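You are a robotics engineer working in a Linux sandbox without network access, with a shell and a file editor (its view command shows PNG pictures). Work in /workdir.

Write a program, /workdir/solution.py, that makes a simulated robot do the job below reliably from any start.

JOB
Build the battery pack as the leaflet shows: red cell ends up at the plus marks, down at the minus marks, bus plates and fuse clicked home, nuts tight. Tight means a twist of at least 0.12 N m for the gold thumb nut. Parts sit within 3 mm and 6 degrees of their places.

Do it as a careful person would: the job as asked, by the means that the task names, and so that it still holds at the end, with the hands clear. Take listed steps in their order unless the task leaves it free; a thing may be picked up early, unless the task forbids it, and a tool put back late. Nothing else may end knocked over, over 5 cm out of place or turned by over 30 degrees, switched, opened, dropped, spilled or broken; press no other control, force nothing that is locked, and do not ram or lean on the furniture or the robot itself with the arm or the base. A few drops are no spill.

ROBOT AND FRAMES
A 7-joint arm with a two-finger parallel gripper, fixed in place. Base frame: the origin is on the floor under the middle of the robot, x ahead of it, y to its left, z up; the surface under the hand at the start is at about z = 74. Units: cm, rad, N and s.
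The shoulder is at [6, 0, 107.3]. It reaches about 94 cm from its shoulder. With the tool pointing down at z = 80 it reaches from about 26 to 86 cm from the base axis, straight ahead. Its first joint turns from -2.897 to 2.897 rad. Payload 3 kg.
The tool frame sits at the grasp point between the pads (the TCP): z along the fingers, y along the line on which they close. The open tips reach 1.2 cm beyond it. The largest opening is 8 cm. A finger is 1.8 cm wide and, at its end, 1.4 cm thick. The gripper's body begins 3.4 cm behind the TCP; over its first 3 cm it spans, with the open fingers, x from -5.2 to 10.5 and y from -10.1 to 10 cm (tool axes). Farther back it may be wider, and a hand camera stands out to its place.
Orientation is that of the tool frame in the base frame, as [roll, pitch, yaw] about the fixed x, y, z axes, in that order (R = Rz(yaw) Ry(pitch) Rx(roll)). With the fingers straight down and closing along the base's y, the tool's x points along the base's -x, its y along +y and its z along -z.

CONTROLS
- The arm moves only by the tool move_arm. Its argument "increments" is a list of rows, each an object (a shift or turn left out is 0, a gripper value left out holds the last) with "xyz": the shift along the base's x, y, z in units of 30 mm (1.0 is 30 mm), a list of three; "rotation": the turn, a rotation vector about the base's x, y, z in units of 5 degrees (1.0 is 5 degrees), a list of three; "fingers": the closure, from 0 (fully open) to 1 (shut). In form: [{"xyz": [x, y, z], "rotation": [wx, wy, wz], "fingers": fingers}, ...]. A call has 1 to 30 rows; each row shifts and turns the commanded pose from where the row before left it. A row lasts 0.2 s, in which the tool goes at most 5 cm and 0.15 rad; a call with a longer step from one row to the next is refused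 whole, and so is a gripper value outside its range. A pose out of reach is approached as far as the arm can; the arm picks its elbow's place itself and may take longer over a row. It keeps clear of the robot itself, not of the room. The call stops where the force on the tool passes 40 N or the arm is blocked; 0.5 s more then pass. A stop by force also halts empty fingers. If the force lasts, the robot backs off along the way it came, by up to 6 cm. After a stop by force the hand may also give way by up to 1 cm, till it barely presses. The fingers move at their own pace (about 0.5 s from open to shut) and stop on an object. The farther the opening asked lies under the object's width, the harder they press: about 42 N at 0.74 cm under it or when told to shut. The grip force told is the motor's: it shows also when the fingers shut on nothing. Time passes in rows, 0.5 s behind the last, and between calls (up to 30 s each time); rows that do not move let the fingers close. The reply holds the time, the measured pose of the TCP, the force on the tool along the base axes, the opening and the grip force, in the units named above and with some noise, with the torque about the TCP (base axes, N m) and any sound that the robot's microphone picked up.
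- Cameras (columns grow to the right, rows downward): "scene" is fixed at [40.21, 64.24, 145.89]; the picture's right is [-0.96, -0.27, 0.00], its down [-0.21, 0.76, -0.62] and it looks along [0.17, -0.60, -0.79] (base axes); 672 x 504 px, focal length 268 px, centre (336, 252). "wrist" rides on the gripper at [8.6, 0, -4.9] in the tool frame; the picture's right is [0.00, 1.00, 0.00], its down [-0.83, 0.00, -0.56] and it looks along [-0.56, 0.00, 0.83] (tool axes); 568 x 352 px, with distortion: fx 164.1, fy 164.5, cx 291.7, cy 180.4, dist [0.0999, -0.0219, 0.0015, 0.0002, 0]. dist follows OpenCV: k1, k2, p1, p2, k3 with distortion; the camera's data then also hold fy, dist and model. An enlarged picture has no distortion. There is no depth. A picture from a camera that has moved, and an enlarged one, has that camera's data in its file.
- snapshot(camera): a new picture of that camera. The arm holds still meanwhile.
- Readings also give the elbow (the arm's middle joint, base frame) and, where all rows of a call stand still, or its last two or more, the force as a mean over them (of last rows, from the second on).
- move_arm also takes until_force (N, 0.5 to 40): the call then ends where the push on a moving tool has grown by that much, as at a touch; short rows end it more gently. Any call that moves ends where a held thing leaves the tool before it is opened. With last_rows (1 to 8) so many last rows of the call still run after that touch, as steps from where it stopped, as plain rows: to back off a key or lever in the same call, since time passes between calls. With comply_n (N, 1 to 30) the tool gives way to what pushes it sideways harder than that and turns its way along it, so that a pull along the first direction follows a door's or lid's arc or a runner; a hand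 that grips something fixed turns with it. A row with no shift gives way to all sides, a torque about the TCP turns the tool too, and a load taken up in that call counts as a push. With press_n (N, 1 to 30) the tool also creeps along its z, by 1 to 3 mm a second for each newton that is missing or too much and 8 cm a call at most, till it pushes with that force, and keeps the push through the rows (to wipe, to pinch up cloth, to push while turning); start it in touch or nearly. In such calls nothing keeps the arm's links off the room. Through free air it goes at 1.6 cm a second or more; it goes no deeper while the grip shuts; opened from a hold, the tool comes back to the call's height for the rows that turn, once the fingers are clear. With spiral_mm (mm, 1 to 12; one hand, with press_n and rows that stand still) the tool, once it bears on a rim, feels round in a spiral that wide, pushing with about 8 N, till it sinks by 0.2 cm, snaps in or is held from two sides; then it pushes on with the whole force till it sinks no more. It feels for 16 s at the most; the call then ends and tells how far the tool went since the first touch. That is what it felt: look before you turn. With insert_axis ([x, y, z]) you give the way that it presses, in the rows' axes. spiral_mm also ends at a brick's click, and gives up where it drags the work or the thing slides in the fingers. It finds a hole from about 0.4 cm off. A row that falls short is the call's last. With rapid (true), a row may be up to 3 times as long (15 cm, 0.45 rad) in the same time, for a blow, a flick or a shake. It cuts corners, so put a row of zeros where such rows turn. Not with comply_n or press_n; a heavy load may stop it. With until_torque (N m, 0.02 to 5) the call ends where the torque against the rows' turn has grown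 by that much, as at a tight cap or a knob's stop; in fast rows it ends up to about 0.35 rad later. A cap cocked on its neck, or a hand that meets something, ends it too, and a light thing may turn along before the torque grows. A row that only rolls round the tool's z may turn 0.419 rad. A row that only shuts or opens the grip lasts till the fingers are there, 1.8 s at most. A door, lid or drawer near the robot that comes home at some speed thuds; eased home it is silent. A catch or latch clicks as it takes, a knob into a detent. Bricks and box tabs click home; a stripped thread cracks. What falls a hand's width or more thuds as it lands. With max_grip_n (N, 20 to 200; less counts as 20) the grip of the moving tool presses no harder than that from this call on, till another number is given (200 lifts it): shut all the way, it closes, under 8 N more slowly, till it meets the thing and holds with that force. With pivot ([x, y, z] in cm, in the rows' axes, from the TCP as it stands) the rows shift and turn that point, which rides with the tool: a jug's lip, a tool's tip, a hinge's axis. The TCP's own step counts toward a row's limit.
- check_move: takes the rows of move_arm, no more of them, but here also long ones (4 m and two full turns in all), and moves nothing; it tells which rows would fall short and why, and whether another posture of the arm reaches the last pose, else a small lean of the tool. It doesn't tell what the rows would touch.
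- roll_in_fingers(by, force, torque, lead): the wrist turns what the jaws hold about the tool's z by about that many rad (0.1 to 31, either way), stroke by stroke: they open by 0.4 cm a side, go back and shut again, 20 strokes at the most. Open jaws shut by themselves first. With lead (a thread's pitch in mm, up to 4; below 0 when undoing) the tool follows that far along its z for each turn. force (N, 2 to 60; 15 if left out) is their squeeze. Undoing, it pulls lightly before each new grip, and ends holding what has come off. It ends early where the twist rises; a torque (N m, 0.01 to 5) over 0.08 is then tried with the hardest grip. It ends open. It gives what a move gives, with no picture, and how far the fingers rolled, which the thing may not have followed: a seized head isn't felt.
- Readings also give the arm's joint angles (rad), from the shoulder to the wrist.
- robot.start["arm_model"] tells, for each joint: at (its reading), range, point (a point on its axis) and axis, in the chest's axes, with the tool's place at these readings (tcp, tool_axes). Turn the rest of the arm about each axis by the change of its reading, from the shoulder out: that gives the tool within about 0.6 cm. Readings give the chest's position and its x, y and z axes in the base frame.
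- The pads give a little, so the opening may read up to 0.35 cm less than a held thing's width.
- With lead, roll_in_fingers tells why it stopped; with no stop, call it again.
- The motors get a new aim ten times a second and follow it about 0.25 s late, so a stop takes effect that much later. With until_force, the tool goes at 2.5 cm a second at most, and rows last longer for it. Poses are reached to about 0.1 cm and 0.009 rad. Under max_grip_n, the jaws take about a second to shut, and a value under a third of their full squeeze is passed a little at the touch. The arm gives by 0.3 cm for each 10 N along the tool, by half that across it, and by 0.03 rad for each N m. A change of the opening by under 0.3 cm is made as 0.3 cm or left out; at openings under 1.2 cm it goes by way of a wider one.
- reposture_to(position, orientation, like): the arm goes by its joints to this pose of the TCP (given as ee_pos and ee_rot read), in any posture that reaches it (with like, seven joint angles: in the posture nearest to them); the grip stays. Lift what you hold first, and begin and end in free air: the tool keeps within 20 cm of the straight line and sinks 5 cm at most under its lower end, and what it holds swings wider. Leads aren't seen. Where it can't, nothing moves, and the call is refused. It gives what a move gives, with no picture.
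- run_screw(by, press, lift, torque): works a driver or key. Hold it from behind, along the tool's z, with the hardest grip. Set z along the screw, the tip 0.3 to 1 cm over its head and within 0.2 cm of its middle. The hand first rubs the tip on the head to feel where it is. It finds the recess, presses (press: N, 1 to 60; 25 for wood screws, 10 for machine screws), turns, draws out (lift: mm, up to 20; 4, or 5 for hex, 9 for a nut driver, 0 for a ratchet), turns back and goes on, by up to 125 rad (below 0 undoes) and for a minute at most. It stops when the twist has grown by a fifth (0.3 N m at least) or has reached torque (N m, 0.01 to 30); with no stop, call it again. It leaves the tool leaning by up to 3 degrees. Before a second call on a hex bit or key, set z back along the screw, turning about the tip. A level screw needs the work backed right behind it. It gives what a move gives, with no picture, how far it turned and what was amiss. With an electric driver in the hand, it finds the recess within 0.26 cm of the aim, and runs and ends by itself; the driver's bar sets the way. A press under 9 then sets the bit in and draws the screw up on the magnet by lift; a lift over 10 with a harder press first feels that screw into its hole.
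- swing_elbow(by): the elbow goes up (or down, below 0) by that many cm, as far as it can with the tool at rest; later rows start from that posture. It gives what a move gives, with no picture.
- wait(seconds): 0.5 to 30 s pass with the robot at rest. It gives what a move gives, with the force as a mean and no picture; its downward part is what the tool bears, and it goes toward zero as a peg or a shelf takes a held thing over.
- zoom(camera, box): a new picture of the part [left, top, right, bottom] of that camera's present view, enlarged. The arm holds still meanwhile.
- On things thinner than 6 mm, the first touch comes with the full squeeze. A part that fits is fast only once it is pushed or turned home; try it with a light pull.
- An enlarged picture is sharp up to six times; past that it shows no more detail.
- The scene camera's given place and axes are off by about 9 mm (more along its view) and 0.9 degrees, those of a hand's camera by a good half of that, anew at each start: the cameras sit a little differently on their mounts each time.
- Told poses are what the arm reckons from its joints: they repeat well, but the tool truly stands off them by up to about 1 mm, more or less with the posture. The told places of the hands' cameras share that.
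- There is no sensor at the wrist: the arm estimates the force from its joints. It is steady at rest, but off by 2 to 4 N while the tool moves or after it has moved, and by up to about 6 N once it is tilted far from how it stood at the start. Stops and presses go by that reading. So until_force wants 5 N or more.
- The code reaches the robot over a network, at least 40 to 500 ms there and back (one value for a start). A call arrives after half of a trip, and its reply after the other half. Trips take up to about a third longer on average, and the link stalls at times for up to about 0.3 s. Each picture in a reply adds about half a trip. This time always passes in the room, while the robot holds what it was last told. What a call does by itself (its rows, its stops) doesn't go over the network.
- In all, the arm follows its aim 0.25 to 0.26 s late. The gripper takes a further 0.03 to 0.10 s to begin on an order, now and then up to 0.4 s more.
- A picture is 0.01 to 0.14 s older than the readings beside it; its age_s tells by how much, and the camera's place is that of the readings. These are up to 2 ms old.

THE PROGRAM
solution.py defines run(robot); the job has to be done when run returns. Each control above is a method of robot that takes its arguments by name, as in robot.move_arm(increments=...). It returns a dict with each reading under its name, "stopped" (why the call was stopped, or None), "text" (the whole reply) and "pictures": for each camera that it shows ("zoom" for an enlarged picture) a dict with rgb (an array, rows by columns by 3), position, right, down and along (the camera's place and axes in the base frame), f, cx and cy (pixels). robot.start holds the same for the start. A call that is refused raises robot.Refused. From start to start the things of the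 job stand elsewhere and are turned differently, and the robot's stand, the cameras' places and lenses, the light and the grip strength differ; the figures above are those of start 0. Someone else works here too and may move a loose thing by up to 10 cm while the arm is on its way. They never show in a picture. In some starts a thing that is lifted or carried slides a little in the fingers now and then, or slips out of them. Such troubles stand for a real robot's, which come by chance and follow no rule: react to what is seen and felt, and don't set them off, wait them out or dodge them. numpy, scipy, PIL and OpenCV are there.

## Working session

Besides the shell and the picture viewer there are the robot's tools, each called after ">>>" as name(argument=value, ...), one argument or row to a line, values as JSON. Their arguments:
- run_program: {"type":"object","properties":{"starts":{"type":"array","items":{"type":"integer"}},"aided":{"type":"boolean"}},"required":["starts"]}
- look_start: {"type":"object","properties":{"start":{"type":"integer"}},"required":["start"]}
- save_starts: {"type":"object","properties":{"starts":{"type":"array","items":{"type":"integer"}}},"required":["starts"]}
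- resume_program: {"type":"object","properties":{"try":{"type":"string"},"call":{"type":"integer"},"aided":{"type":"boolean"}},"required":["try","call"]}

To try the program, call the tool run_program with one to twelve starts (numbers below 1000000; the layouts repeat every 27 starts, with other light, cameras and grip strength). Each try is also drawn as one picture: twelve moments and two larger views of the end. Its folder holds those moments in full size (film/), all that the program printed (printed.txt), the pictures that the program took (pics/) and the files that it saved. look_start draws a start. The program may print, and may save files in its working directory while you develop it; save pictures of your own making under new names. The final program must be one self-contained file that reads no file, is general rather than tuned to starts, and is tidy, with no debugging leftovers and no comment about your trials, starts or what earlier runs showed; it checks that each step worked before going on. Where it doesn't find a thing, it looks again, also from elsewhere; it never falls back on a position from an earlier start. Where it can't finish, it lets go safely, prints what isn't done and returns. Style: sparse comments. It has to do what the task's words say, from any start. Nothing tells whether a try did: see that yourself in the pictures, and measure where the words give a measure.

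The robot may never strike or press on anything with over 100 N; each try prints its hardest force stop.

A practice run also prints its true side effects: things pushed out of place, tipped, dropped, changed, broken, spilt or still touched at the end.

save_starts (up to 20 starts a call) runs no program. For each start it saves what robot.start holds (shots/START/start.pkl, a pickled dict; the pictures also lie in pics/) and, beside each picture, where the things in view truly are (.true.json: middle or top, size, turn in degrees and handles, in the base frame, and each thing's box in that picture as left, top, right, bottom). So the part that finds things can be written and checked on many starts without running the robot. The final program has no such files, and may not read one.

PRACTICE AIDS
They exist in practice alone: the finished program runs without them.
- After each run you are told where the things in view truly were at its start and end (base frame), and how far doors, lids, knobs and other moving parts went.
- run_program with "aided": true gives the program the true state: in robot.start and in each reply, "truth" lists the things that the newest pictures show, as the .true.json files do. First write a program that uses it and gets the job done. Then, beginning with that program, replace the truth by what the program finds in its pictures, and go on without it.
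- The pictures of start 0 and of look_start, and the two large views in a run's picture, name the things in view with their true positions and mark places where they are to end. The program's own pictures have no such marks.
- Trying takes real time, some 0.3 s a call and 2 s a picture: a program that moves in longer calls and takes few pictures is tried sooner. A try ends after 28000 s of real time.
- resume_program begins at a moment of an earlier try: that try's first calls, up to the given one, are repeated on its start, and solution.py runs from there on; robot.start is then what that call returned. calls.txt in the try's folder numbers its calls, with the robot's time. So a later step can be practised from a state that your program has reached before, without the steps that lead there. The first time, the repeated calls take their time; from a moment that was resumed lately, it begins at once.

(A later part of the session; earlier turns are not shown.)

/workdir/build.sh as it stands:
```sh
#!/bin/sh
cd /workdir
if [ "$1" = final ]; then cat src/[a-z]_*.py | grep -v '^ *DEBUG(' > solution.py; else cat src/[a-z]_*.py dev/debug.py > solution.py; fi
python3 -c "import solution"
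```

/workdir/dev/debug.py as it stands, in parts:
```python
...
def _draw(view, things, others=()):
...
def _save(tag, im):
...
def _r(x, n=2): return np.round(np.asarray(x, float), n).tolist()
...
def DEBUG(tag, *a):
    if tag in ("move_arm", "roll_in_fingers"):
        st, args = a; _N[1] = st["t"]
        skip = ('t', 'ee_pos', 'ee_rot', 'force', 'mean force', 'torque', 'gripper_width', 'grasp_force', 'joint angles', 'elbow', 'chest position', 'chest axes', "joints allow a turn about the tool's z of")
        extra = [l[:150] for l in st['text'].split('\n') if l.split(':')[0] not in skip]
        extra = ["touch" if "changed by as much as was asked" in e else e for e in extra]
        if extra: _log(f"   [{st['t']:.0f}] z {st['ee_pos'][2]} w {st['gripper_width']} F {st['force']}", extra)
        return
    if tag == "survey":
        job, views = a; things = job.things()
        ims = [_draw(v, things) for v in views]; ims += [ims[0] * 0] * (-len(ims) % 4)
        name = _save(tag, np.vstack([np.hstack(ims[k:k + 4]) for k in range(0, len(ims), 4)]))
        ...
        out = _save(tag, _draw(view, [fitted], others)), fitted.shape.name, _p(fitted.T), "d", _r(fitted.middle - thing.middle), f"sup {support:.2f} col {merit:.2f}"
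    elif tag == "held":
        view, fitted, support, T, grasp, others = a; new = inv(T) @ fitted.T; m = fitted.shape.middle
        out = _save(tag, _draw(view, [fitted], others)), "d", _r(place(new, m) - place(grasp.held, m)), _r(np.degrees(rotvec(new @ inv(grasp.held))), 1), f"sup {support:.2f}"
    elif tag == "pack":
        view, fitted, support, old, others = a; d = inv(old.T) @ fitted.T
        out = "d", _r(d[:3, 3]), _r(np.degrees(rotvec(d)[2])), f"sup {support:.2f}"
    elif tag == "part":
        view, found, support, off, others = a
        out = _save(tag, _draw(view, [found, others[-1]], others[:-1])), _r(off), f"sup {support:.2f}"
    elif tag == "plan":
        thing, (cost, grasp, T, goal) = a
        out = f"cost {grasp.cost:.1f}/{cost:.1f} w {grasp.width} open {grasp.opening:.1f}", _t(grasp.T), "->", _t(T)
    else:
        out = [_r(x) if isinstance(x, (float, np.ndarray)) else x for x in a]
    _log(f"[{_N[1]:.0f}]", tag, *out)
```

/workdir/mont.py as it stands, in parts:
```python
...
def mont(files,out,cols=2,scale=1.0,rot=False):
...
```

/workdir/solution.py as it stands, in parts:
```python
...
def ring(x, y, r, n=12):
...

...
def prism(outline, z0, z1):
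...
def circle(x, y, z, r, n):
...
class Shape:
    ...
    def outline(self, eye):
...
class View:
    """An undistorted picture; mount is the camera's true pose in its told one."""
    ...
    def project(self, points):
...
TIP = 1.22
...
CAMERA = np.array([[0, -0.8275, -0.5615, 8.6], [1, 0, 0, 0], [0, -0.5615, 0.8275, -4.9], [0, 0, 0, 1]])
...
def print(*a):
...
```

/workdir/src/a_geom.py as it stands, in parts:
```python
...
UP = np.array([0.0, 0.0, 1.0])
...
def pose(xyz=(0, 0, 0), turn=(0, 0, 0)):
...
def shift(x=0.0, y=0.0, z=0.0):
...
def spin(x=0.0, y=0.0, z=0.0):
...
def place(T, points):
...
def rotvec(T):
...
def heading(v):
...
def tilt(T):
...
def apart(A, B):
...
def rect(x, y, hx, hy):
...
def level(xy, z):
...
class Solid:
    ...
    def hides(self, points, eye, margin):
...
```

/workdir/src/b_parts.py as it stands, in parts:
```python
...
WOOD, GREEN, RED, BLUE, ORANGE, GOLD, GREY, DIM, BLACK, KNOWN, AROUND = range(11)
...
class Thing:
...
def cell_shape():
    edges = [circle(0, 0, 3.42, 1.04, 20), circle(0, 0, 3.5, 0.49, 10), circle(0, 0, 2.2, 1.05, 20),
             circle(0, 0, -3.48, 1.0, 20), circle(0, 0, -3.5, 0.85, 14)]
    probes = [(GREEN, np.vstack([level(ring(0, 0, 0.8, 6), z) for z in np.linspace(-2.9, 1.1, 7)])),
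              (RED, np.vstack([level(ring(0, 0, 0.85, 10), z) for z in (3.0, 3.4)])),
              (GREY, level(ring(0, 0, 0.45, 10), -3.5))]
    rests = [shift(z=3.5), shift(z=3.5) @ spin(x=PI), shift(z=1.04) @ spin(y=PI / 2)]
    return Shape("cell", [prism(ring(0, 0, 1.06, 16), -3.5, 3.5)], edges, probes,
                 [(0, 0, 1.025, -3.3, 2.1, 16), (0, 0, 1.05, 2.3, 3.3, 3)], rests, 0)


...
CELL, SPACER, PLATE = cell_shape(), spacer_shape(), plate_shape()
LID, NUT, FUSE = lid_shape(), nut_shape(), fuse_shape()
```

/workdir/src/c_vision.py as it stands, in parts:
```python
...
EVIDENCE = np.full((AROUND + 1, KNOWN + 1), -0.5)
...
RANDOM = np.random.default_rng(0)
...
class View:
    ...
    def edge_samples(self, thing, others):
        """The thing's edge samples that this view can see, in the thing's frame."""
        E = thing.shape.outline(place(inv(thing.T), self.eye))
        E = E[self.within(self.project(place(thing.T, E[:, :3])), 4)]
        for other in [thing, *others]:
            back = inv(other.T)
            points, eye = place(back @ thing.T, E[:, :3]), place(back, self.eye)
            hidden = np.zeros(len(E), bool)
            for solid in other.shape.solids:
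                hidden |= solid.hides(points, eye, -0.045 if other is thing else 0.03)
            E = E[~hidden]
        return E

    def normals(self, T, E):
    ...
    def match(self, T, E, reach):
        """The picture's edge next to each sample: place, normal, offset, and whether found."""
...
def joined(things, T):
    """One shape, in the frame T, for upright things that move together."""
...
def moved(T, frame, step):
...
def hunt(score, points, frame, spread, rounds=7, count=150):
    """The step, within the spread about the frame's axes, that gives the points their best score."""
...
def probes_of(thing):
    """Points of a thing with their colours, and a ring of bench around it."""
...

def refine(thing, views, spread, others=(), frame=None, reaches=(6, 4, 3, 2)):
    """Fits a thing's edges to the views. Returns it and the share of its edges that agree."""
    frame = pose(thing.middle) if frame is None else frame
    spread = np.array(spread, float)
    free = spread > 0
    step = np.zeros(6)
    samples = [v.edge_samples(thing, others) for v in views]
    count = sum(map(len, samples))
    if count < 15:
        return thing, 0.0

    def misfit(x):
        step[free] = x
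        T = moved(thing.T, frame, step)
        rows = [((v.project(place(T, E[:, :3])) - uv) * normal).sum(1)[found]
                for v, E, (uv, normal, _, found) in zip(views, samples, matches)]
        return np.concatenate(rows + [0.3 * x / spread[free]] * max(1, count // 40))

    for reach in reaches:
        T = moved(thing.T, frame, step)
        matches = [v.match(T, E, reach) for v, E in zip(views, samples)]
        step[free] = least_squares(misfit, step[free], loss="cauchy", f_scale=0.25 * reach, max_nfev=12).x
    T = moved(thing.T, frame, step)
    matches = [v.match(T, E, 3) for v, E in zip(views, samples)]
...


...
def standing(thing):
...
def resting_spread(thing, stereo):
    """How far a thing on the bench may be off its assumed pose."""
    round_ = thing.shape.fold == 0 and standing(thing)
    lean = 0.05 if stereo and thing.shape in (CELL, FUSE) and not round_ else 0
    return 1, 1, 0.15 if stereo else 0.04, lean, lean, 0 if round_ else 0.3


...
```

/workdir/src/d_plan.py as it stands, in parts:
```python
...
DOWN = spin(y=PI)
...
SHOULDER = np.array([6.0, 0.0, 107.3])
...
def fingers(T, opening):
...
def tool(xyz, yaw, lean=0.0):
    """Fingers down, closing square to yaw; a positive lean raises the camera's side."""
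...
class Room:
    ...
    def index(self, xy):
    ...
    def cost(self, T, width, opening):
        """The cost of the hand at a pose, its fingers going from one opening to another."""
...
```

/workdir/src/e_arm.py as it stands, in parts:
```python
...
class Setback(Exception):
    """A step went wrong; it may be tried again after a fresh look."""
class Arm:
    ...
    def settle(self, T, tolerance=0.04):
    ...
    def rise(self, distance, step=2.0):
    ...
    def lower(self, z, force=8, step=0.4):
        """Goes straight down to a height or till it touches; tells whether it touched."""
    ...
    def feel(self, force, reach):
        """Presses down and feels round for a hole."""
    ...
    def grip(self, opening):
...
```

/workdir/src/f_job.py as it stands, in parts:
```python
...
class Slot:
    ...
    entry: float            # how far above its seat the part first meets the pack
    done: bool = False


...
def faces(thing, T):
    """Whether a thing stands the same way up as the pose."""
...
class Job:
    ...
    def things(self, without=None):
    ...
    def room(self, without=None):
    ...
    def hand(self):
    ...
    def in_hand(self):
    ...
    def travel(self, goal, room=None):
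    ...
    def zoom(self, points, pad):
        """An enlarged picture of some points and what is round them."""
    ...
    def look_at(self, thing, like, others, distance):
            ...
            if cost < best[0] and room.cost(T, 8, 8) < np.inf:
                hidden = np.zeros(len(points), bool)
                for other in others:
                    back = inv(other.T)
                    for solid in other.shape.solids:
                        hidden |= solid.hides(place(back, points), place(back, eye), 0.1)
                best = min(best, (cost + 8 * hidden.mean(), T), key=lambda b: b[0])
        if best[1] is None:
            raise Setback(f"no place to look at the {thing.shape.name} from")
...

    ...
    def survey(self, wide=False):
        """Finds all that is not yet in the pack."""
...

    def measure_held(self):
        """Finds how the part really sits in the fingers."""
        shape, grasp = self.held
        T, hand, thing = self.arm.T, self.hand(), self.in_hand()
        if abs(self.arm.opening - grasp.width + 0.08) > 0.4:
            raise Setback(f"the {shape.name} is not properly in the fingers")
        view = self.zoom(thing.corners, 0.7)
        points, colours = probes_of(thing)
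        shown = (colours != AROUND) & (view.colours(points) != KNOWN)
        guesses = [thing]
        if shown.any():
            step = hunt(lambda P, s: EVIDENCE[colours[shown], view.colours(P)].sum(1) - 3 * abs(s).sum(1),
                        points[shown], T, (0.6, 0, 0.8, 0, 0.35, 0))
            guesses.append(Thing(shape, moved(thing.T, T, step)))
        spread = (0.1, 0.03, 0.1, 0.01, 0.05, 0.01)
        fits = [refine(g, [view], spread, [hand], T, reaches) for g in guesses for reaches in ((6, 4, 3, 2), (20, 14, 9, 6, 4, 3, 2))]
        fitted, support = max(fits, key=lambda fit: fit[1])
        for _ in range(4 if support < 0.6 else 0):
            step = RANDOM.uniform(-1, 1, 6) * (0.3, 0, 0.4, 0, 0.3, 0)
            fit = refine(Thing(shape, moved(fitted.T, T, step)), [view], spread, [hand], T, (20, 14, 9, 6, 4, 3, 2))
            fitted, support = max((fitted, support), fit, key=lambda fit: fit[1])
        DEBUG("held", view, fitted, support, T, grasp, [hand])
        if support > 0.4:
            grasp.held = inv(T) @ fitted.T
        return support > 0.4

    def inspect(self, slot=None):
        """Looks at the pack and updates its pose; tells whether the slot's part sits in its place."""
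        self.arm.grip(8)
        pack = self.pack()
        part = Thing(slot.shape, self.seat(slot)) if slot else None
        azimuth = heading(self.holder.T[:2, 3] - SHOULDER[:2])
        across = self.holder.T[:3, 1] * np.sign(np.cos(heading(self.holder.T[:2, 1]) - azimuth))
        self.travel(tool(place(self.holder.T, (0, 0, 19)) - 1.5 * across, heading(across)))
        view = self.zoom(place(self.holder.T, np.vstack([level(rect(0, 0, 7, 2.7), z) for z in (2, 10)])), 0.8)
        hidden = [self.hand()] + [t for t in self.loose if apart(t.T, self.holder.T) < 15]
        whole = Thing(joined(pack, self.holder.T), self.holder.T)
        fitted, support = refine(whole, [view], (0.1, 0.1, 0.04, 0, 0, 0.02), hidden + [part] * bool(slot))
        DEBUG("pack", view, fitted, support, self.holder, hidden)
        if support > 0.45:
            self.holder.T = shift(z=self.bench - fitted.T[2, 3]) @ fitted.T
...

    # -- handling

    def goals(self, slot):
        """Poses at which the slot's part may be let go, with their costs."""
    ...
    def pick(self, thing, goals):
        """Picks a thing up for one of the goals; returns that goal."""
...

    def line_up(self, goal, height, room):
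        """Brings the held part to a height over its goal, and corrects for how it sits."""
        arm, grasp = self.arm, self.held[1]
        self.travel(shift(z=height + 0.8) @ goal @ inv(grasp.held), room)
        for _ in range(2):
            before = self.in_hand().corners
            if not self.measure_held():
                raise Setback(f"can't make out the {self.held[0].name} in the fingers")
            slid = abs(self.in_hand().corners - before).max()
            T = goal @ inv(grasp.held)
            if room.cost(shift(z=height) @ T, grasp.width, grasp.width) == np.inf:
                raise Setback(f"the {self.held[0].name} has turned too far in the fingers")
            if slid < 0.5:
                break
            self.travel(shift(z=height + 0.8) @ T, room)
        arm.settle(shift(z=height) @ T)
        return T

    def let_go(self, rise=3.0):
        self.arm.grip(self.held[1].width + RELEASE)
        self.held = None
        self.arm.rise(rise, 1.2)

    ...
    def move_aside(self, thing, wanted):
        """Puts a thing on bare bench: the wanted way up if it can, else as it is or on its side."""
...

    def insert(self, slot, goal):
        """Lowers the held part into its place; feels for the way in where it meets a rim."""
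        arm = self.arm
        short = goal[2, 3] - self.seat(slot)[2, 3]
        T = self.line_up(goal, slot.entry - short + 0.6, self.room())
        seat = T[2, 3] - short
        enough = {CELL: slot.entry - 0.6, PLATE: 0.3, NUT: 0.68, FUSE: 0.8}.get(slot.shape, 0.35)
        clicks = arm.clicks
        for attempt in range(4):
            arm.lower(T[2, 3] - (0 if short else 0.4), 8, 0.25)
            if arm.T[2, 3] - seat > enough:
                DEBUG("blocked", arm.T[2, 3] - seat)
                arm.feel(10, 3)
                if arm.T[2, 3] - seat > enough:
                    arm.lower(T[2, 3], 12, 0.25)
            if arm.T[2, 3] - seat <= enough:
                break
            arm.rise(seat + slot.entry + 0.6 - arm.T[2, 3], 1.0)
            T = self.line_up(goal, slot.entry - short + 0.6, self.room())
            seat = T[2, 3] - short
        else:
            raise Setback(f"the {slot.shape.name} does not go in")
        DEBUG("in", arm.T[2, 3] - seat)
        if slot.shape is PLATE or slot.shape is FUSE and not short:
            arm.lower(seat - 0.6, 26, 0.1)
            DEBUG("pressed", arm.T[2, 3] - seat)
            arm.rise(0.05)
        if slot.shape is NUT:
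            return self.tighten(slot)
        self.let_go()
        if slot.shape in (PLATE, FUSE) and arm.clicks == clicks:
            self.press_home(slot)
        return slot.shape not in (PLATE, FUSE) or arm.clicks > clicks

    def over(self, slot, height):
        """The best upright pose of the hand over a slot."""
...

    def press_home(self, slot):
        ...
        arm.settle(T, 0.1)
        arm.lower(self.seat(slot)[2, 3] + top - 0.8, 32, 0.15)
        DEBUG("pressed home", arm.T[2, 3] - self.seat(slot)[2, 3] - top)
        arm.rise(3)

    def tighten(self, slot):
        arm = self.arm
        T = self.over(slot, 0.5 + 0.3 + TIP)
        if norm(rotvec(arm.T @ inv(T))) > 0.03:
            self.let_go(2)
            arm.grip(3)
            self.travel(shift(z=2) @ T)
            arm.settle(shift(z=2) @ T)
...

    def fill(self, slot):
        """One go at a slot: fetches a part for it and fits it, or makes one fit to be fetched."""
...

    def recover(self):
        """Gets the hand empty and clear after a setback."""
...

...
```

```bash
cd /workdir; python3 - <<'E'
p='src/b_parts.py'; s=open(p).read()
s=s.replace("(0, 0, 1.025, -3.3, 2.1, 16)","(0, 0, 1.04, -3.3, 2.1, 16)")
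open(p,'w').write(s)

p='src/c_vision.py'; s=open(p).read()
s=s.replace('''    round_ = thing.shape.fold == 0 and standing(thing)
    lean = 0.05 if stereo and thing.shape in (CELL, FUSE) and not round_ else 0
    return 1, 1, 0.15 if stereo else 0.04, lean, lean, 0 if round_ else 0.3
''','''    round_ = thing.shape.fold == 0 and standing(thing)
    propped = stereo and thing.shape in (CELL, FUSE) and not round_
    return 1, 1, 0.15 * propped, 0.05 * propped, 0.05 * propped, 0 if round_ else 0.3
''')
s=s.replace('''def refine(thing''','''def hidden(points, eye, things, margin):
    result = np.zeros(len(points), bool)
    for thing in things:
        back = inv(thing.T)
        local, local_eye = place(back, points), place(back, eye)
        for solid in thing.shape.solids:
            result |= solid.hides(local, local_eye, margin)
    return result


def colours_agree(thing, view, others):
    """Whether each of a thing's colours shows wherever the other things leave it in view."""
    for colour, points in thing.shape.probes:
        points = place(thing.T, points)
        says = EVIDENCE[colour, view.colours(points[~hidden(points, view.eye, others, 0.05)])]
        if (says != 0).sum() > 2 and (says > 0).sum() < 0.35 * (says != 0).sum():
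            return False
    return True


def refine(thing''')
s=s.replace('''        for other in [thing, *others]:
            back = inv(other.T)
            points, eye = place(back @ thing.T, E[:, :3]), place(back, self.eye)
            hidden = np.zeros(len(E), bool)
            for solid in other.shape.solids:
                hidden |= solid.hides(points, eye, -0.045 if other is thing else 0.03)
            E = E[~hidden]
        return E
''','''        points = place(thing.T, E[:, :3])
        return E[~hidden(points, self.eye, [thing], -0.045) & ~hidden(points, self.eye, others, 0.03)]
''')
s=s.replace('''    T = moved(thing.T, frame, step)
    matches = [v.match(T, E, 3) for v, E in zip(views, samples)]
''','''    T = moved(thing.T, frame, step)
    if thing.shape.fold == 0:
        T = T @ spin(z=-rotvec(inv(thing.T) @ T)[2])
    matches = [v.match(T, E, 3) for v, E in zip(views, samples)]
''')
s=s.replace('''    T = moved(thing.T, frame, step)
    if thing.shape.fold == 0:
        T = T @ spin(z=-rotvec(inv(thing.T) @ T)[2])
    matches = [v.match(T, E, 3) for v, E in zip(views, samples)]
    return''','''    T = moved(thing.T, frame, step)
    matches = [v.match(T, E, 3) for v, E in zip(views, samples)]
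    if thing.shape.fold == 0:
        T = T @ spin(z=-rotvec(inv(thing.T) @ T)[2])
    return''')
open(p,'w').write(s)

p='src/f_job.py'; s=open(p).read()
s=s.replace('''    done: bool = False
''','''    tried: bool = False
    done: bool = False
''')
s=s.replace('''                hidden = np.zeros(len(points), bool)
                for other in others:
                    back = inv(other.T)
                    for solid in other.shape.solids:
                        hidden |= solid.hides(place(back, points), place(back, eye), 0.1)
                best = min(best, (cost + 8 * hidden.mean(), T), key=lambda b: b[0])
''','''                best = min(best, (cost + 8 * hidden(points, eye, others, 0.1).mean(), T), key=lambda b: b[0])
''')
a=s.index("    def measure_held"); b=s.index("    # -- handling")
s=s[:a]+'''    def measure_held(self):
        """Finds how the part really sits in the fingers."""
        shape, grasp = self.held
        T, thing = self.arm.T, self.in_hand()
        if abs(self.arm.opening - grasp.width + 0.08) > 0.4:
            raise Setback(f"the {shape.name} is not properly in the fingers")
        view = self.zoom(thing.corners, 0.7)
        others = [self.hand()] + [t for t in self.things() if t.shape.colours and apart(t.T, T) < 18]
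        points, colours = probes_of(thing)
        shown = (colours != AROUND) & (view.colours(points) != KNOWN) & ~hidden(points, view.eye, others[1:], 0.1)
        guesses = [thing]
        if shown.any():
            step = hunt(lambda P, s: EVIDENCE[colours[shown], view.colours(P)].sum(1) - 3 * abs(s).sum(1),
                        points[shown], T, (0.6, 0, 0.8, 0, 0.35, 0))
            guesses.append(Thing(shape, moved(thing.T, T, step)))
        spread, wide = (0.02, 0.01, 0.02, 0.005, 0.03, 0.005), (20, 14, 9, 6, 4, 3, 2)
        fits = [refine(g, [view], spread, others, T, reaches) for g in guesses for reaches in (wide[3:], wide)]
        fitted, support = max(fits, key=lambda fit: fit[1] + 0.04 * (fit is fits[0]))
        for _ in range(6):
            if support < 0.7:
                step = RANDOM.uniform(-1, 1, 6) * (0.3, 0, 0.4, 0, 0.3, 0)
                fit = refine(Thing(shape, moved(fitted.T, T, step)), [view], spread, others, T, wide)
                fitted, support = max((fitted, support), fit, key=lambda fit: fit[1])
        DEBUG("held", view, fitted, support, T, grasp, others)
        if support > 0.55:
            grasp.held = inv(T) @ fitted.T
        return support > 0.55

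    def view_pack(self, turn):
        """A picture of the pack from one side, and what may hide it there."""
        self.arm.grip(8)
        azimuth = heading(self.holder.T[:2, 3] - SHOULDER[:2])
        across = self.holder.T[:3, 1] * np.sign(np.cos(heading(self.holder.T[:2, 1]) - azimuth))
        self.travel(tool(place(self.holder.T, (0, 0, 19)), heading(across) + turn) @ shift(x=1.5))
        view = self.zoom(place(self.holder.T, np.vstack([level(rect(0, 0, 7, 2.7), z) for z in (2, 12)])), 0.8)
        return view, [self.hand()] + [t for t in self.loose if apart(t.T, self.holder.T) < 15]

    def inspect(self, slot):
        """Looks at the pack and updates its pose. Returns how high the slot's part sits, if it is there."""
        for turn in (0, 0.9, -0.9):
            view, others = self.view_pack(turn)
            pack = Thing(joined(self.pack(), self.holder.T), self.holder.T)
            part = Thing(slot.shape, self.seat(slot))
            pack, support = refine(pack, [view], (0.1, 0.1, 0, 0, 0, 0.02), others + [part])
            DEBUG("pack", view, pack, support, self.holder, others)
            if support > 0.5:
                self.holder.T = pack.T
            others += self.pack()
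            seat, fits = self.seat(slot), []
            if slot.shape is CELL:
                foot = pose(seat[:3, 3] - 3.5 * UP)
                fits.append(refine(Thing(CELL, seat), [view], (0.01, 0.01, 0, 0.02, 0.02, 0), others, foot, (9, 6, 4, 3, 2)))
            else:
                play = (0.01, 0.01, 0.2, 0.01, 0.01, 0.02 * (slot.shape.fold > 0))
                for height in np.arange(0, slot.entry + 0.1, 0.3):
                    fits.append(refine(Thing(slot.shape, shift(z=height) @ seat), [view], play, others))
            fits = [(t, s) for t, s in fits if apart(t.T, seat) < 0.3 and colours_agree(t, view, others)] or fits[:1]
            found, support = max(fits, key=lambda fit: fit[1] - 0.03 * (fit[0].T - seat)[2, 3])
            DEBUG("part", view, found, support, (found.T - seat)[:3, 3], others, colours_agree(found, view, others))
            if support > 0.6 and apart(found.T, seat) < 0.3 and colours_agree(found, view, others):
                return found.T[2, 3] - seat[2, 3]
        return None

'''+s[b:]
a=s.index("    def line_up"); b=s.index("    def let_go")
s=s[:a]+'''    def line_up(self, goal, height, room):
        """Brings the held part to a height over its goal, and corrects for how it sits."""
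        arm, (shape, grasp) = self.arm, self.held
        hover = max(height + 0.8, np.ptp(place(goal, shape.corners)[:, 2]) + 0.8)
        T = goal @ inv(grasp.held)
        for _ in range(3):
            self.travel(shift(z=hover) @ T, room)
            before = self.in_hand().corners
            if not self.measure_held():
                raise Setback(f"can't make out the {shape.name} in the fingers")
            T = goal @ inv(grasp.held)
            if room.cost(shift(z=height) @ T, grasp.width, grasp.width) == np.inf:
                raise Setback(f"the {shape.name} has turned too far in the fingers")
            if abs(self.in_hand().corners - before).max() < 0.5:
                break
        arm.settle(shift(z=hover) @ T, 0.1)
        if arm.lower(T[2, 3] + height, 9, 0.5):
            raise Setback(f"something is in the way of the {shape.name}")
        arm.settle(shift(z=height) @ T)
        return T

'''+s[b:]
a=s.index("    def insert"); b=s.index("    def over")
s=s[:a]+'''    def insert(self, slot, goal):
        """Lowers the held part into its place; feels for the way in where it meets a rim."""
        arm = self.arm
        short = goal[2, 3] - self.seat(slot)[2, 3]
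        enough = {CELL: slot.entry - 0.6, PLATE: 0.3, NUT: 0.68, FUSE: 0.8}.get(slot.shape, 0.35)
        slot.tried = True
        for _ in range(4):
            T = self.line_up(goal, slot.entry - short + 0.6, self.room())
            seat = T[2, 3] - short
            arm.lower(T[2, 3] - (0 if short else 0.4), 8, 0.25)
            if arm.T[2, 3] - seat > enough:
                DEBUG("blocked", arm.T[2, 3] - seat)
                arm.feel(10, 3)
                if arm.T[2, 3] - seat > enough:
                    arm.lower(T[2, 3], 12, 0.25)
            if arm.T[2, 3] - seat <= enough:
                break
            arm.rise(seat + slot.entry + 0.6 - arm.T[2, 3], 1.0)
        else:
            raise Setback(f"the {slot.shape.name} does not go in")
        DEBUG("in", arm.T[2, 3] - seat)
        if slot.shape is NUT:
            return self.tighten(slot)
        if slot.shape in (PLATE, FUSE) and not short:
            clicks = arm.clicks
            arm.lower(seat - 0.6, 26, 0.1)
            DEBUG("pressed", arm.T[2, 3] - seat)
            slot.fast = arm.clicks > clicks
            arm.rise(0.05)
        self.let_go()

'''+s[b:]
s=s.replace('''    tried: bool = False
''','''    tried: bool = False
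    fast: bool = False      # clicked home or tight
''')
s=s.replace('''        arm.lower(self.seat(slot)[2, 3] + top - 0.8, 32, 0.15)
''','''        clicks = arm.clicks
        arm.lower(self.seat(slot)[2, 3] + top - 0.8, 32, 0.15)
        slot.fast = arm.clicks > clicks or arm.T[2, 3] < self.seat(slot)[2, 3] + top + 0.1
''')
s=s.replace('''        if norm(rotvec(arm.T @ inv(T))) > 0.03:
            self.let_go(2)
            arm.grip(3)
''','''        if not self.held or tilt(arm.T @ DOWN) > 0.03:
            if self.held:
                self.let_go(2)
            arm.grip(3)
''')
s=s.replace('''        arm.rise(3)
        return "rose to the torque" in text
''','''        arm.rise(3)
        slot.fast = "rose to the torque" in text
''')
a=s.index("    def fill"); b=s.index("    def recover")
s=s[:a]+'''    def finish(self, slot):
        """Checks that the slot's part is in its place, and makes it fast where it is not yet."""
        for _ in range(3):
            height = self.inspect(slot)
            if height is None:
                return False
            if height < 0.25 and (slot.fast or slot.shape not in (PLATE, NUT, FUSE)):
                slot.done = True
                return True
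            (self.tighten if slot.shape is NUT else self.press_home)(slot)
        raise Setback("it does not go home")

    def fill(self, slot):
        """One go at a slot: fetches a part for it and fits it, or makes one fit to be fetched."""
        if slot.tried and self.finish(slot):
            return
        slot.tried = slot.fast = False
        if self.stale:
            self.survey()
        if not any(t.shape is slot.shape for t in self.loose):
            self.survey(wide=True)
        seat = self.seat(slot)
        parts = sorted((t for t in self.loose if t.shape is slot.shape), key=lambda t: apart(t.T, seat))
        if not parts:
            raise Setback(f"no {slot.shape.name} in sight")
        ready = [t for t in parts if faces(t, seat) or slot.shape is not CELL]
        for thing in ready:
            goal = self.pick(thing, self.goals(slot))
            if goal is not None:
                self.insert(slot, goal)
                if not self.finish(slot):
                    raise Setback("it is not in its place")
                return
        for thing in ready + sorted((t for t in parts if t not in ready), key=standing):
            if self.move_aside(thing, seat):
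                return
        raise Setback(f"no way to take hold of a {slot.shape.name}")

'''+s[b:]
open(p,'w').write(s)

p='dev/debug.py'; s=open(p).read()
s=s.replace("'chest axes',","'chest axes', 'stops so far',")
s=s.replace('''        view, found, support, off, others = a
        out = _save(tag, _draw(view, [found, others[-1]], others[:-1])), _r(off), f"sup {support:.2f}"''','''        view, found, support, off, others, agree = a
        out = _save(tag, _draw(view, [found], others)), _r(off), f"sup {support:.2f} tilt {np.degrees(tilt(found.T)):.1f}", agree''')
open(p,'w').write(s)
E
./build.sh
```

```text
(no output)
```

>>> run_program(
  starts=[1],
)

```text
start 1: the program ran to its end; ended at 1142 s after 634 calls; force stops 0; side effects: none; picture: runs/014_start1/film.png
truly, at the start (base frame, cm): lithium cell middle [49.0, 35.4, 77.5], turned -12.0 degrees; lithium cell middle [58.3, 23.7, 77.9], turned 90.0 degrees; lithium cell middle [58.3, 28.5, 77.9], turned 90.0 degrees; lithium cell middle [53.5, 23.7, 77.9], turned 90.0 degrees; lithium cell middle [58.3, 39.8, 77.5], turned 49.0 degrees; lithium cell middle [60.4, 17.0, 77.5], turned 157.0 degrees; lithium cell middle [63.1, 28.5, 77.9], turned 90.0 degrees; lithium cell middle [67.9, 23.7, 77.9], turned 90.0 degrees; grey cell spacer middle [40.3, -3.5, 75.0], turned 19.0 degrees; blue pack lid middle [67.1, -18.7, 75.7], turned -169.0 degrees; copper bus plate middle [71.9, 16.8, 74.6], turned -99.0 degrees; copper bus plate middle [64.9, 9.6, 74.6], turned -106.0 degrees; gold thumb nut middle [61.5, -0.5, 74.6], turned -31.0 degrees; gold thumb nut middle [62.6, -5.9, 74.6], turned -175.0 degrees; orange fuse middle [66.1, -1.3, 74.4], turned 99.0 degrees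; cell holder middle [56.0, 7.0, 79.4], turned -90.0 degrees
truly, at the end (base frame, cm): lithium cell middle [54.8, 10.8, 78.4], turned 60.0 degrees; lithium cell middle [57.3, 3.3, 78.4], turned 150.0 degrees; lithium cell middle [54.8, 5.7, 78.4], turned -11.0 degrees; lithium cell middle [54.8, 3.2, 78.4], turned 104.0 degrees; lithium cell middle [54.8, 8.2, 78.4], turned 90.0 degrees; grey cell spacer middle [56.0, 7.0, 81.6], turned 90.0 degrees; blue pack lid middle [56.0, 7.0, 83.5], turned -90.0 degrees; gold thumb nut middle [56.1, 13.2, 84.1], turned 171.0 degrees; gold thumb nut middle [47.0, -11.7, 74.8], turned 90.0 degrees; orange fuse middle [66.1, -1.3, 74.4], turned 99.0 degrees; cell holder middle [56.1, 7.0, 79.4], turned -90.0 degrees
[880] nut 2: it is not in its place
[1142] Not done: nut 2; fuse
```

```bash
cd /workdir; cut -c1-260 runs/014_start1/log.txt | grep -v survey | sed -n '60,150p'
```

```text
[420] in 1.84
[430] pack d [-0.0, 0.01, 0.0] 0.15 sup 0.86
[430] part d033 [0.03, -0.0, -0.0] sup 0.84 tilt 179.4 True
[435] relook d034 spacer [40.24, -3.42, 74.03] yaw 18.8 tilt 0.0 d [0.03, 0.02, 0.0] sup 1.00 col 1.06
[435] plan cost 0.0/0.7 w 5.27 open 6.6 [40.2, -3.4, 75.4] turn 24 lean -0 -> [56.0, 7.1, 82.0] turn 82 lean -0
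[445] held d035 d [-0.09, 0.09, -0.06] [-0.2, 0.1, 0.1] sup 0.98
[451] held d036 d [-0.03, -0.06, -0.02] [-0.0, -0.1, 0.0] sup 0.96
   [458] z 82.07 w 5.2 F [1.9, 0.5, -0.6] ['touch']
[458] in 0.07
[468] pack d [-0.0, -0.01, 0.0] 0.04 sup 0.86
[468] part d037 [0.0, 0.0, 0.04] sup 0.95 tilt 0.1 True
[478] relook d038 bus plate [64.78, 9.69, 74.03] yaw -16.1 tilt 0.0 d [0.0, 0.05, 0.0] sup 0.90 col 0.89
[478] plan cost 1.1/2.1 w 1.48 open 2.8 [64.8, 9.7, 75.7] turn 155 lean -10 -> [56.0, 9.6, 83.6] turn -11 lean -10
[489] held d039 d [-0.01, -0.04, -0.09] [-0.1, -0.8, -0.2] sup 0.79
[498] held d040 d [0.05, 0.09, -0.01] [-0.6, -0.9, -0.1] sup 0.83
   [503] z 83.82 w 1.46 F [0.9, 1.4, 2.8] ['touch']
[503] in 0.21
   [506] z 83.69 w 1.46 F [-2.5, 1.5, 17.9] ['heard: snap']
[506] pressed 0.08
[515] pack d [0.02, -0.01, 0.0] 0.18 sup 0.86
[515] part d041 [-0.01, -0.01, 0.03] sup 0.99 tilt 0.3 True
[521] relook d042 bus plate [71.85, 16.91, 74.03] yaw -9.0 tilt 0.0 d [0.07, 0.07, 0.0] sup 0.91 col 1.20
[521] plan cost 0.5/1.1 w 1.48 open 2.8 [71.8, 16.9, 75.6] turn -23 lean -0 -> [56.0, 4.6, 83.5] turn -5 lean -0
[530] held d043 d [-0.09, 0.04, -0.07] [-0.1, -1.6, -0.0] sup 0.91
[535] held d044 d [0.01, 0.02, -0.05] [-0.2, 0.2, 0.1] sup 0.93
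   [540] z 83.63 w 1.46 F [0.5, 1.5, 0.3] ['touch']
[540] in 0.22
   [543] z 83.5 w 1.46 F [-2.9, 2.7, 17.4] ['heard: snap']
[543] pressed 0.09
[552] pack d [-0.0, 0.03, 0.0] -0.53 sup 0.88
[552] part d045 [-0.07, 0.0, 0.12] sup 0.97 tilt 0.2 True
[558] relook d046 lid [67.04, -18.62, 74.03] yaw -169.0 tilt 0.0 d [0.06, 0.05, 0.0] sup 0.99 col 1.08
[558] plan cost 0.0/0.7 w 5.27 open 6.6 [67.0, -18.6, 75.7] turn 28 lean -0 -> [56.0, 7.1, 83.5] turn 82 lean -0
[568] held d047 d [-0.01, 0.04, -0.02] [-0.1, 0.1, -0.0] sup 0.90
[574] held d048 d [-0.06, 0.01, -0.05] [-0.3, -0.1, -0.0] sup 0.93
   [582] z 83.44 w 5.26 F [0.7, 1.4, 1.4] ['touch']
[582] in 0.06
[591] pack d [-0.01, -0.01, 0.0] 0.23 sup 0.86
[591] part d049 [-0.04, -0.03, 0.06] sup 0.94 tilt 0.4 True
[602] relook d050 nut [61.41, -0.36, 74.03] yaw 0.0 tilt 0.0 d [-0.06, 0.06, 0.0] sup 0.81 col 1.15
[602] plan cost 3.0/4.3 w 1.68 open 3.0 [61.4, -0.4, 76.1] turn 165 lean -29 -> [56.0, 13.3, 85.6] turn 30 lean -29
[612] held d051 d [-0.1, 0.03, -0.06] [-1.4, 1.4, 0.8] sup 0.83
[620] held d052 d [0.02, 0.01, -0.0] [0.4, -2.9, -0.2] sup 0.75
   [629] z 86.61 w 1.53 F [-0.9, 0.8, -0.3] ['touch']
[629] blocked 1.03
   [647] z 86.13 w 1.51 F [-1.8, -0.1, 3.5] ['the tool went since the first touch: [0.26, 0.31, -0.45]']
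[647] in 0.55
   [730] z 85.41 w 2.57 F [1.0, 0.4, -1.3] ['fingers rolled: 20.42', 'strokes: 8']
   [812] z 85.17 w 2.56 F [2.3, 0.0, -1.0] ['fingers rolled: 17.767', 'strokes: 9', 'stopped: the twist at the wrist rose to the torque asked for']
[812] tight 0.37
[819] pack d [0.05, -0.05, 0.0] 0.18 sup 0.89
[819] part d053 [0.02, -0.02, 0.07] sup 0.85 tilt 1.8 True
[826] relook d054 nut [62.54, -5.72, 74.03] yaw 0.0 tilt 0.0 d [0.03, 0.07, 0.0] sup 0.82 col 1.24
[826] plan cost 0.4/1.0 w 1.68 open 3.0 [62.5, -5.7, 75.6] turn 81 lean -0 -> [56.0, 0.8, 85.1] turn 29 lean -0
[836] held d055 d [-0.71, 0.03, 0.24] [-0.2, -3.4, -0.0] sup 0.75
[841] held d056 d [0.07, 0.03, 0.03] [2.4, -3.1, 0.2] sup 0.67
   [847] z 85.85 w 1.57 F [-1.9, 0.7, 2.0] ['touch']
[847] in 0.42
   [859] z 85.69 w 0.0 F [1.7, 1.3, -0.2] ['fingers rolled: 0.0', 'strokes: 0', 'stopped: the grip shut on nothing']
   [862] z 85.69 w 0.0 F [1.8, 1.2, -0.4] ['fingers rolled: 0.0', 'strokes: 0', 'stopped: the jaws are shut, and hold nothing']
[862] tight 0.89
[869] pack d [-0.05, 0.01, 0.0] -0.08 sup 0.85
[869] part d057 [-0.11, -0.06, -0.37] sup 0.38 tilt 10.3 False
[874] pack d [-0.01, 0.01, 0.0] -0.03 sup 0.89
[874] part d058 [-0.8, -0.09, 0.57] sup 0.67 tilt 22.5 False
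[880] pack d [0.01, -0.0, 0.0] -0.19 sup 0.87
[880] part d059 [0.09, 0.27, -0.43] sup 0.52 tilt 26.6 False
!!! nut 2: it is not in its place
[886] pack d [0.01, -0.0, 0.0] 0.16 sup 0.86
[886] part d060 [-0.1, 0.01, -0.35] sup 0.35 tilt 9.7 False
[892] pack d [-0.01, 0.01, 0.0] 0.06 sup 0.87
[892] part d061 [-0.93, -0.09, 0.68] sup 0.67 tilt 25.8 False
[898] pack d [-0.02, -0.02, 0.0] -0.24 sup 0.86
[898] part d062 [-0.08, 0.27, -0.4] sup 0.35 tilt 28.3 False
[948] relook d064 nut [64.84, -11.6, 74.87] yaw 148.7 tilt 90.0 d [0.05, 0.02, 0.0] sup 0.66 col 1.38
[948] plan cost 0.1/1.2 w 1.68 open 3.0 [64.3, -11.3, 75.4] turn -20 lean -0 -> [46.8, -11.6, 75.4] turn 16 lean -0
[958] held d065 d [0.04, 0.06, 0.02] [-0.0, 2.6, 0.1] sup 0.97
[964] held d066 d [-0.0, -0.01, -0.07] [-0.0, -0.1, -0.3] sup 0.95
   [969] z 75.38 w 1.55 F [0.5, 1.0, 1.1] ['touch']
[978] relook d067 nut [47.52, -11.63, 74.87] yaw -179.8 tilt 90.0 d [0.15, 0.01, 0.0] sup 0.73 col 1.41
[978] plan cost 0.0/0.6 w 1.68 open 3.0 [46.9, -11.6, 75.4] turn 16 lean -0 -> [46.8, -11.6, 75.4] turn 16 lean -0
[988] held d068 d [0.04, 0.05, -0.19] [0.0, 2.3, 0.5] sup 0.95
[990] held d069 d [0.04, 0.02, 0.02] [0.0, 0.1, -0.0] sup 0.95
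   [995] z 75.29 w 1.55 F [0.0, 2.1, 0.4] ['touch']
[1003] relook d070 nut [47.53, -11.64, 74.87] yaw 179.7 tilt 90.0 d [0.16, 0.0, 0.0] sup 0.73 col 1.41
[1003] plan cost 0.0/0.6 w 1.68 open 3.0 [46.9, -11.6, 75.4] turn 16 lean -0 -> [46.8, -11.6, 75.4] turn 16 lean -0
[1013] held d071 d [0.07, 0.05, -0.12] [-0.0, 2.0, 0.2] sup 0.97
[1015] held d072 d [-0.01, 0.0, -0.02] [-0.0, 0.2, -0.4] sup 0.98
   [1024] z 75.48 w 1.55 F [-1.1, 0.9, 0.9] ['touch']
[1033] relook d073 nut [47.47, -11.65, 74.87] yaw 179.0 tilt 90.0 d [0.1, 0.01, 0.0] sup 0.70 col 1.41
[1033] plan cost 0.0/0.6 w 1.68 open 3.0 [46.9, -11.6, 75.4] turn 15 lean -0 -> [46.8, -11.6, 75.4] turn 16 lean -0
```

```bash
cd /workdir/runs/014_start1; python3 ../../mont.py /tmp/m.png 3 1 d036* d040* d048* d051* d052* d053* d055* d056* d065*
```

```text
(no output)
```

View /tmp/m.png

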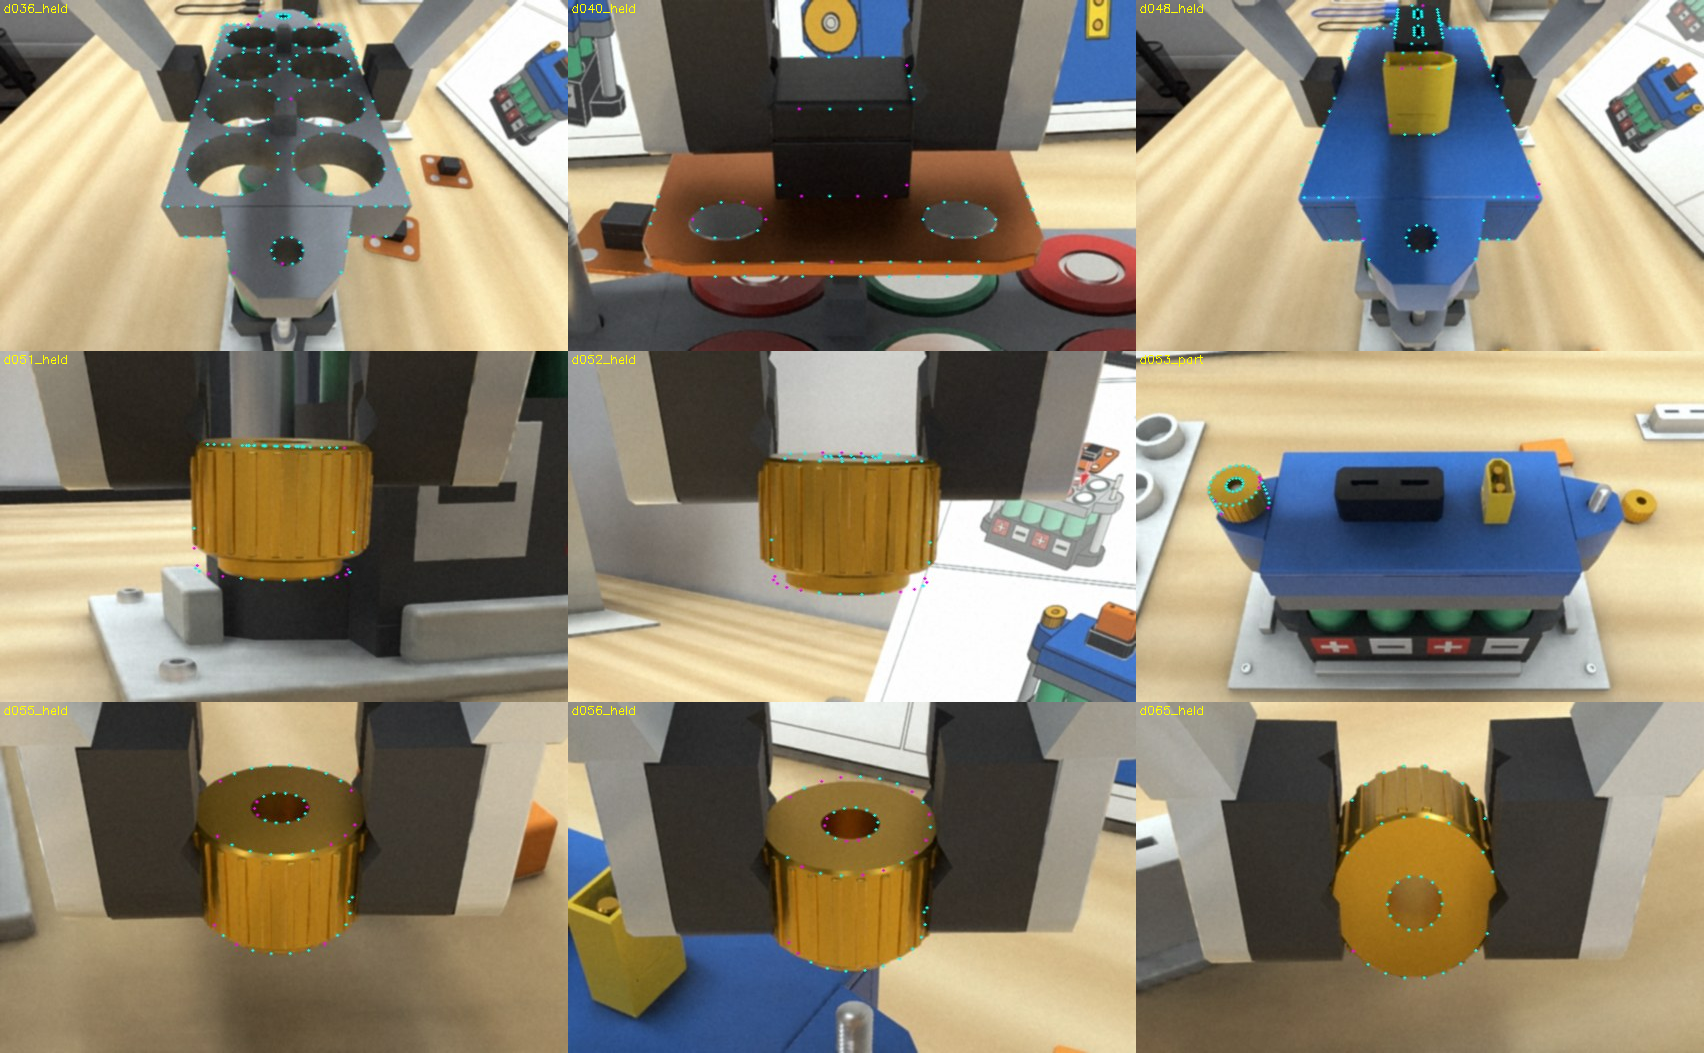

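```bash
cd /workdir/dev; python3 - <<'E'
import json
for t in json.load(open('/workdir/shots/1/pics/000_scene.true.json'))['things']:
    if 'cell' not in t['name'] or 'spacer' in t['name']: print(t['name'],t['size'],t['foot_top_z'])
E
cat > rp.py <<'E'
import sys,glob,json; sys.path.insert(0,'/workdir')
from solution import *
from PIL import Image
def load(p):
    d=json.load(open(p[:-4]+'.json')); d['rgb']=np.array(Image.open(p).convert('RGB')); return d
def pic_at(run,t):
    run=glob.glob(f'/workdir/runs/{run}*')[0]
    z=[c for c in (l.split() for l in open(run+'/calls.txt')) if c[3]=='zoom']
    k=int(np.argmin([abs(float(c[1])-t-0.2) for c in z])); return load(sorted(glob.glob(run+'/pics/*zoom.png'))[k])
M1=pose([0.12,-0.36,0.86],[-0.0044,0.0039,0.0045])
E
cat > t_nut.py <<'E'
from rp import *
from mont import mont
def nut(p):
    rb,zl,rt,rc,rh,zc=p
    e=[circle(0,0,1.2,rt,24),circle(0,0,zl,rb-0.04,24),circle(0,0,1.2,rh,14),circle(0,0,zc,rc,20)]
    return Shape('nut',[prism(ring(0,0,rb+.01,16),zl,1.2),prism(ring(0,0,rc+.01,16),0,zl)],e,[],[(0,0,rb,zl+.1,1.1,5),(0,0,rc,0,zl-.05,2)],fold=0)
P=np.array([.84,.24,.8,.58,.28,0])
items=[]
for t,kind,info in ((602,'t',(61.41,-0.36)),(826,'t',(62.54,-5.72)),(612,'h',(-29,76.1)),(620,'h',(-29,76.1)),(836,'h',(0,75.57)),(841,'h',(0,75.57))):
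    pic=pic_at('014',t); v=View(pic,np.array([.18,.3,5.2]),M1); T=v.told@inv(CAMERA)
    if kind=='t': X=shift(*info,74.03); oth=[]; sp=(1,1,0,0,0,0); fr=None
    else:
        lean=np.radians(info[0]); z=0.3+TIP*np.cos(lean)+.89*abs(np.sin(lean))
        X=T@inv(tool((0,0,z),0,lean)); oth=[fingers(T,1.55)]; sp=(.3,.1,0,0,0.05,0) ; fr=T@spin(y=-lean)
        fr=pose(X[:3,3],rotvec(X))
    items.append([pic,v,X,oth,sp,fr])
for it in range(5):
    sh=nut(P); ms=[]
    for I in items:
        pic,v,X,oth,sp,fr=I
        th,s=refine(Thing(sh,X),[v],sp,oth,fr,(20,14,9,6,4,3) if it==0 else (6,4,3)); 
        if it==4: print(np.round((inv(fr if fr is not None else X)@th.T)[:3,3],2),round(np.degrees(tilt(inv(fr if fr is not None else X)@th.T)),1),round(s,2))
        I[2]=th.T
        Eall=sh.outline(place(inv(th.T),v.eye)); pts=place(th.T,Eall[:,:3])
        vis=~hidden(pts,v.eye,[th],-0.045)&~hidden(pts,v.eye,oth,.03)
        ms.append((vis,v.match(th.T,Eall[vis],8 if it<2 else 4)))
    def mis(p):
        s=nut(p); out=[]
        for I,(vis,(uv,n,off,f)) in zip(items,ms):
            E=s.outline(place(inv(I[2]),I[1].eye))[vis]
            out.append(((I[1].project(place(I[2],E[:,:3]))-uv)*n).sum(1)[f])
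        return np.concatenate(out+[(p-P)*10])
    P=least_squares(mis,P,loss='cauchy').x; print(P.round(3))
ims=[]
for pic,v,X,oth,_,_ in items:
    ims.append(np.ascontiguousarray(_draw(v,[Thing(nut(P),X)],oth)) if 0 else np.ascontiguousarray(sys.modules['solution']._draw(v,[Thing(nut(P),X)],oth)))
mont(ims,'/tmp/m.png',3)
E
python3 t_nut.py
```

```text
grey cell spacer [14.2, 5.3, 2.0] [74.0, 75.9]
blue pack lid [14.2, 5.3, 3.4] [74.0, 77.3]
copper bus plate [4.2, 4.2, 1.2] [74.0, 75.2]
copper bus plate [4.2, 4.2, 1.2] [74.0, 75.2]
gold thumb nut [1.7, 1.7, 1.2] [74.0, 75.2]
gold thumb nut [1.7, 1.7, 1.2] [74.0, 75.2]
orange fuse [2.9, 0.9, 3.3] [74.0, 74.9]
[0] [0.847 0.209 0.816 0.582 0.283 0.002]
[0] [ 0.851  0.15   0.836  0.579  0.284 -0.004]
[0] [0.863 0.145 0.848 0.6   0.285 0.013]
[0] [0.868 0.143 0.851 0.651 0.285 0.041]
[0] [-0.  0.  0.] 0.0 0.93
[0] [-0.    0.01  0.  ] 0.0 0.95
[0] [ 0.05 -0.    0.  ] 12.7 0.42
[0] [ 0.28 -0.06 -0.01] 14.5 0.44
[0] [ 0.14  0.03 -0.01] 0.7 0.91
[0] [ 0.15  0.04 -0.01] 1.0 0.88
[0] [0.876 0.141 0.853 0.668 0.285 0.048]
```

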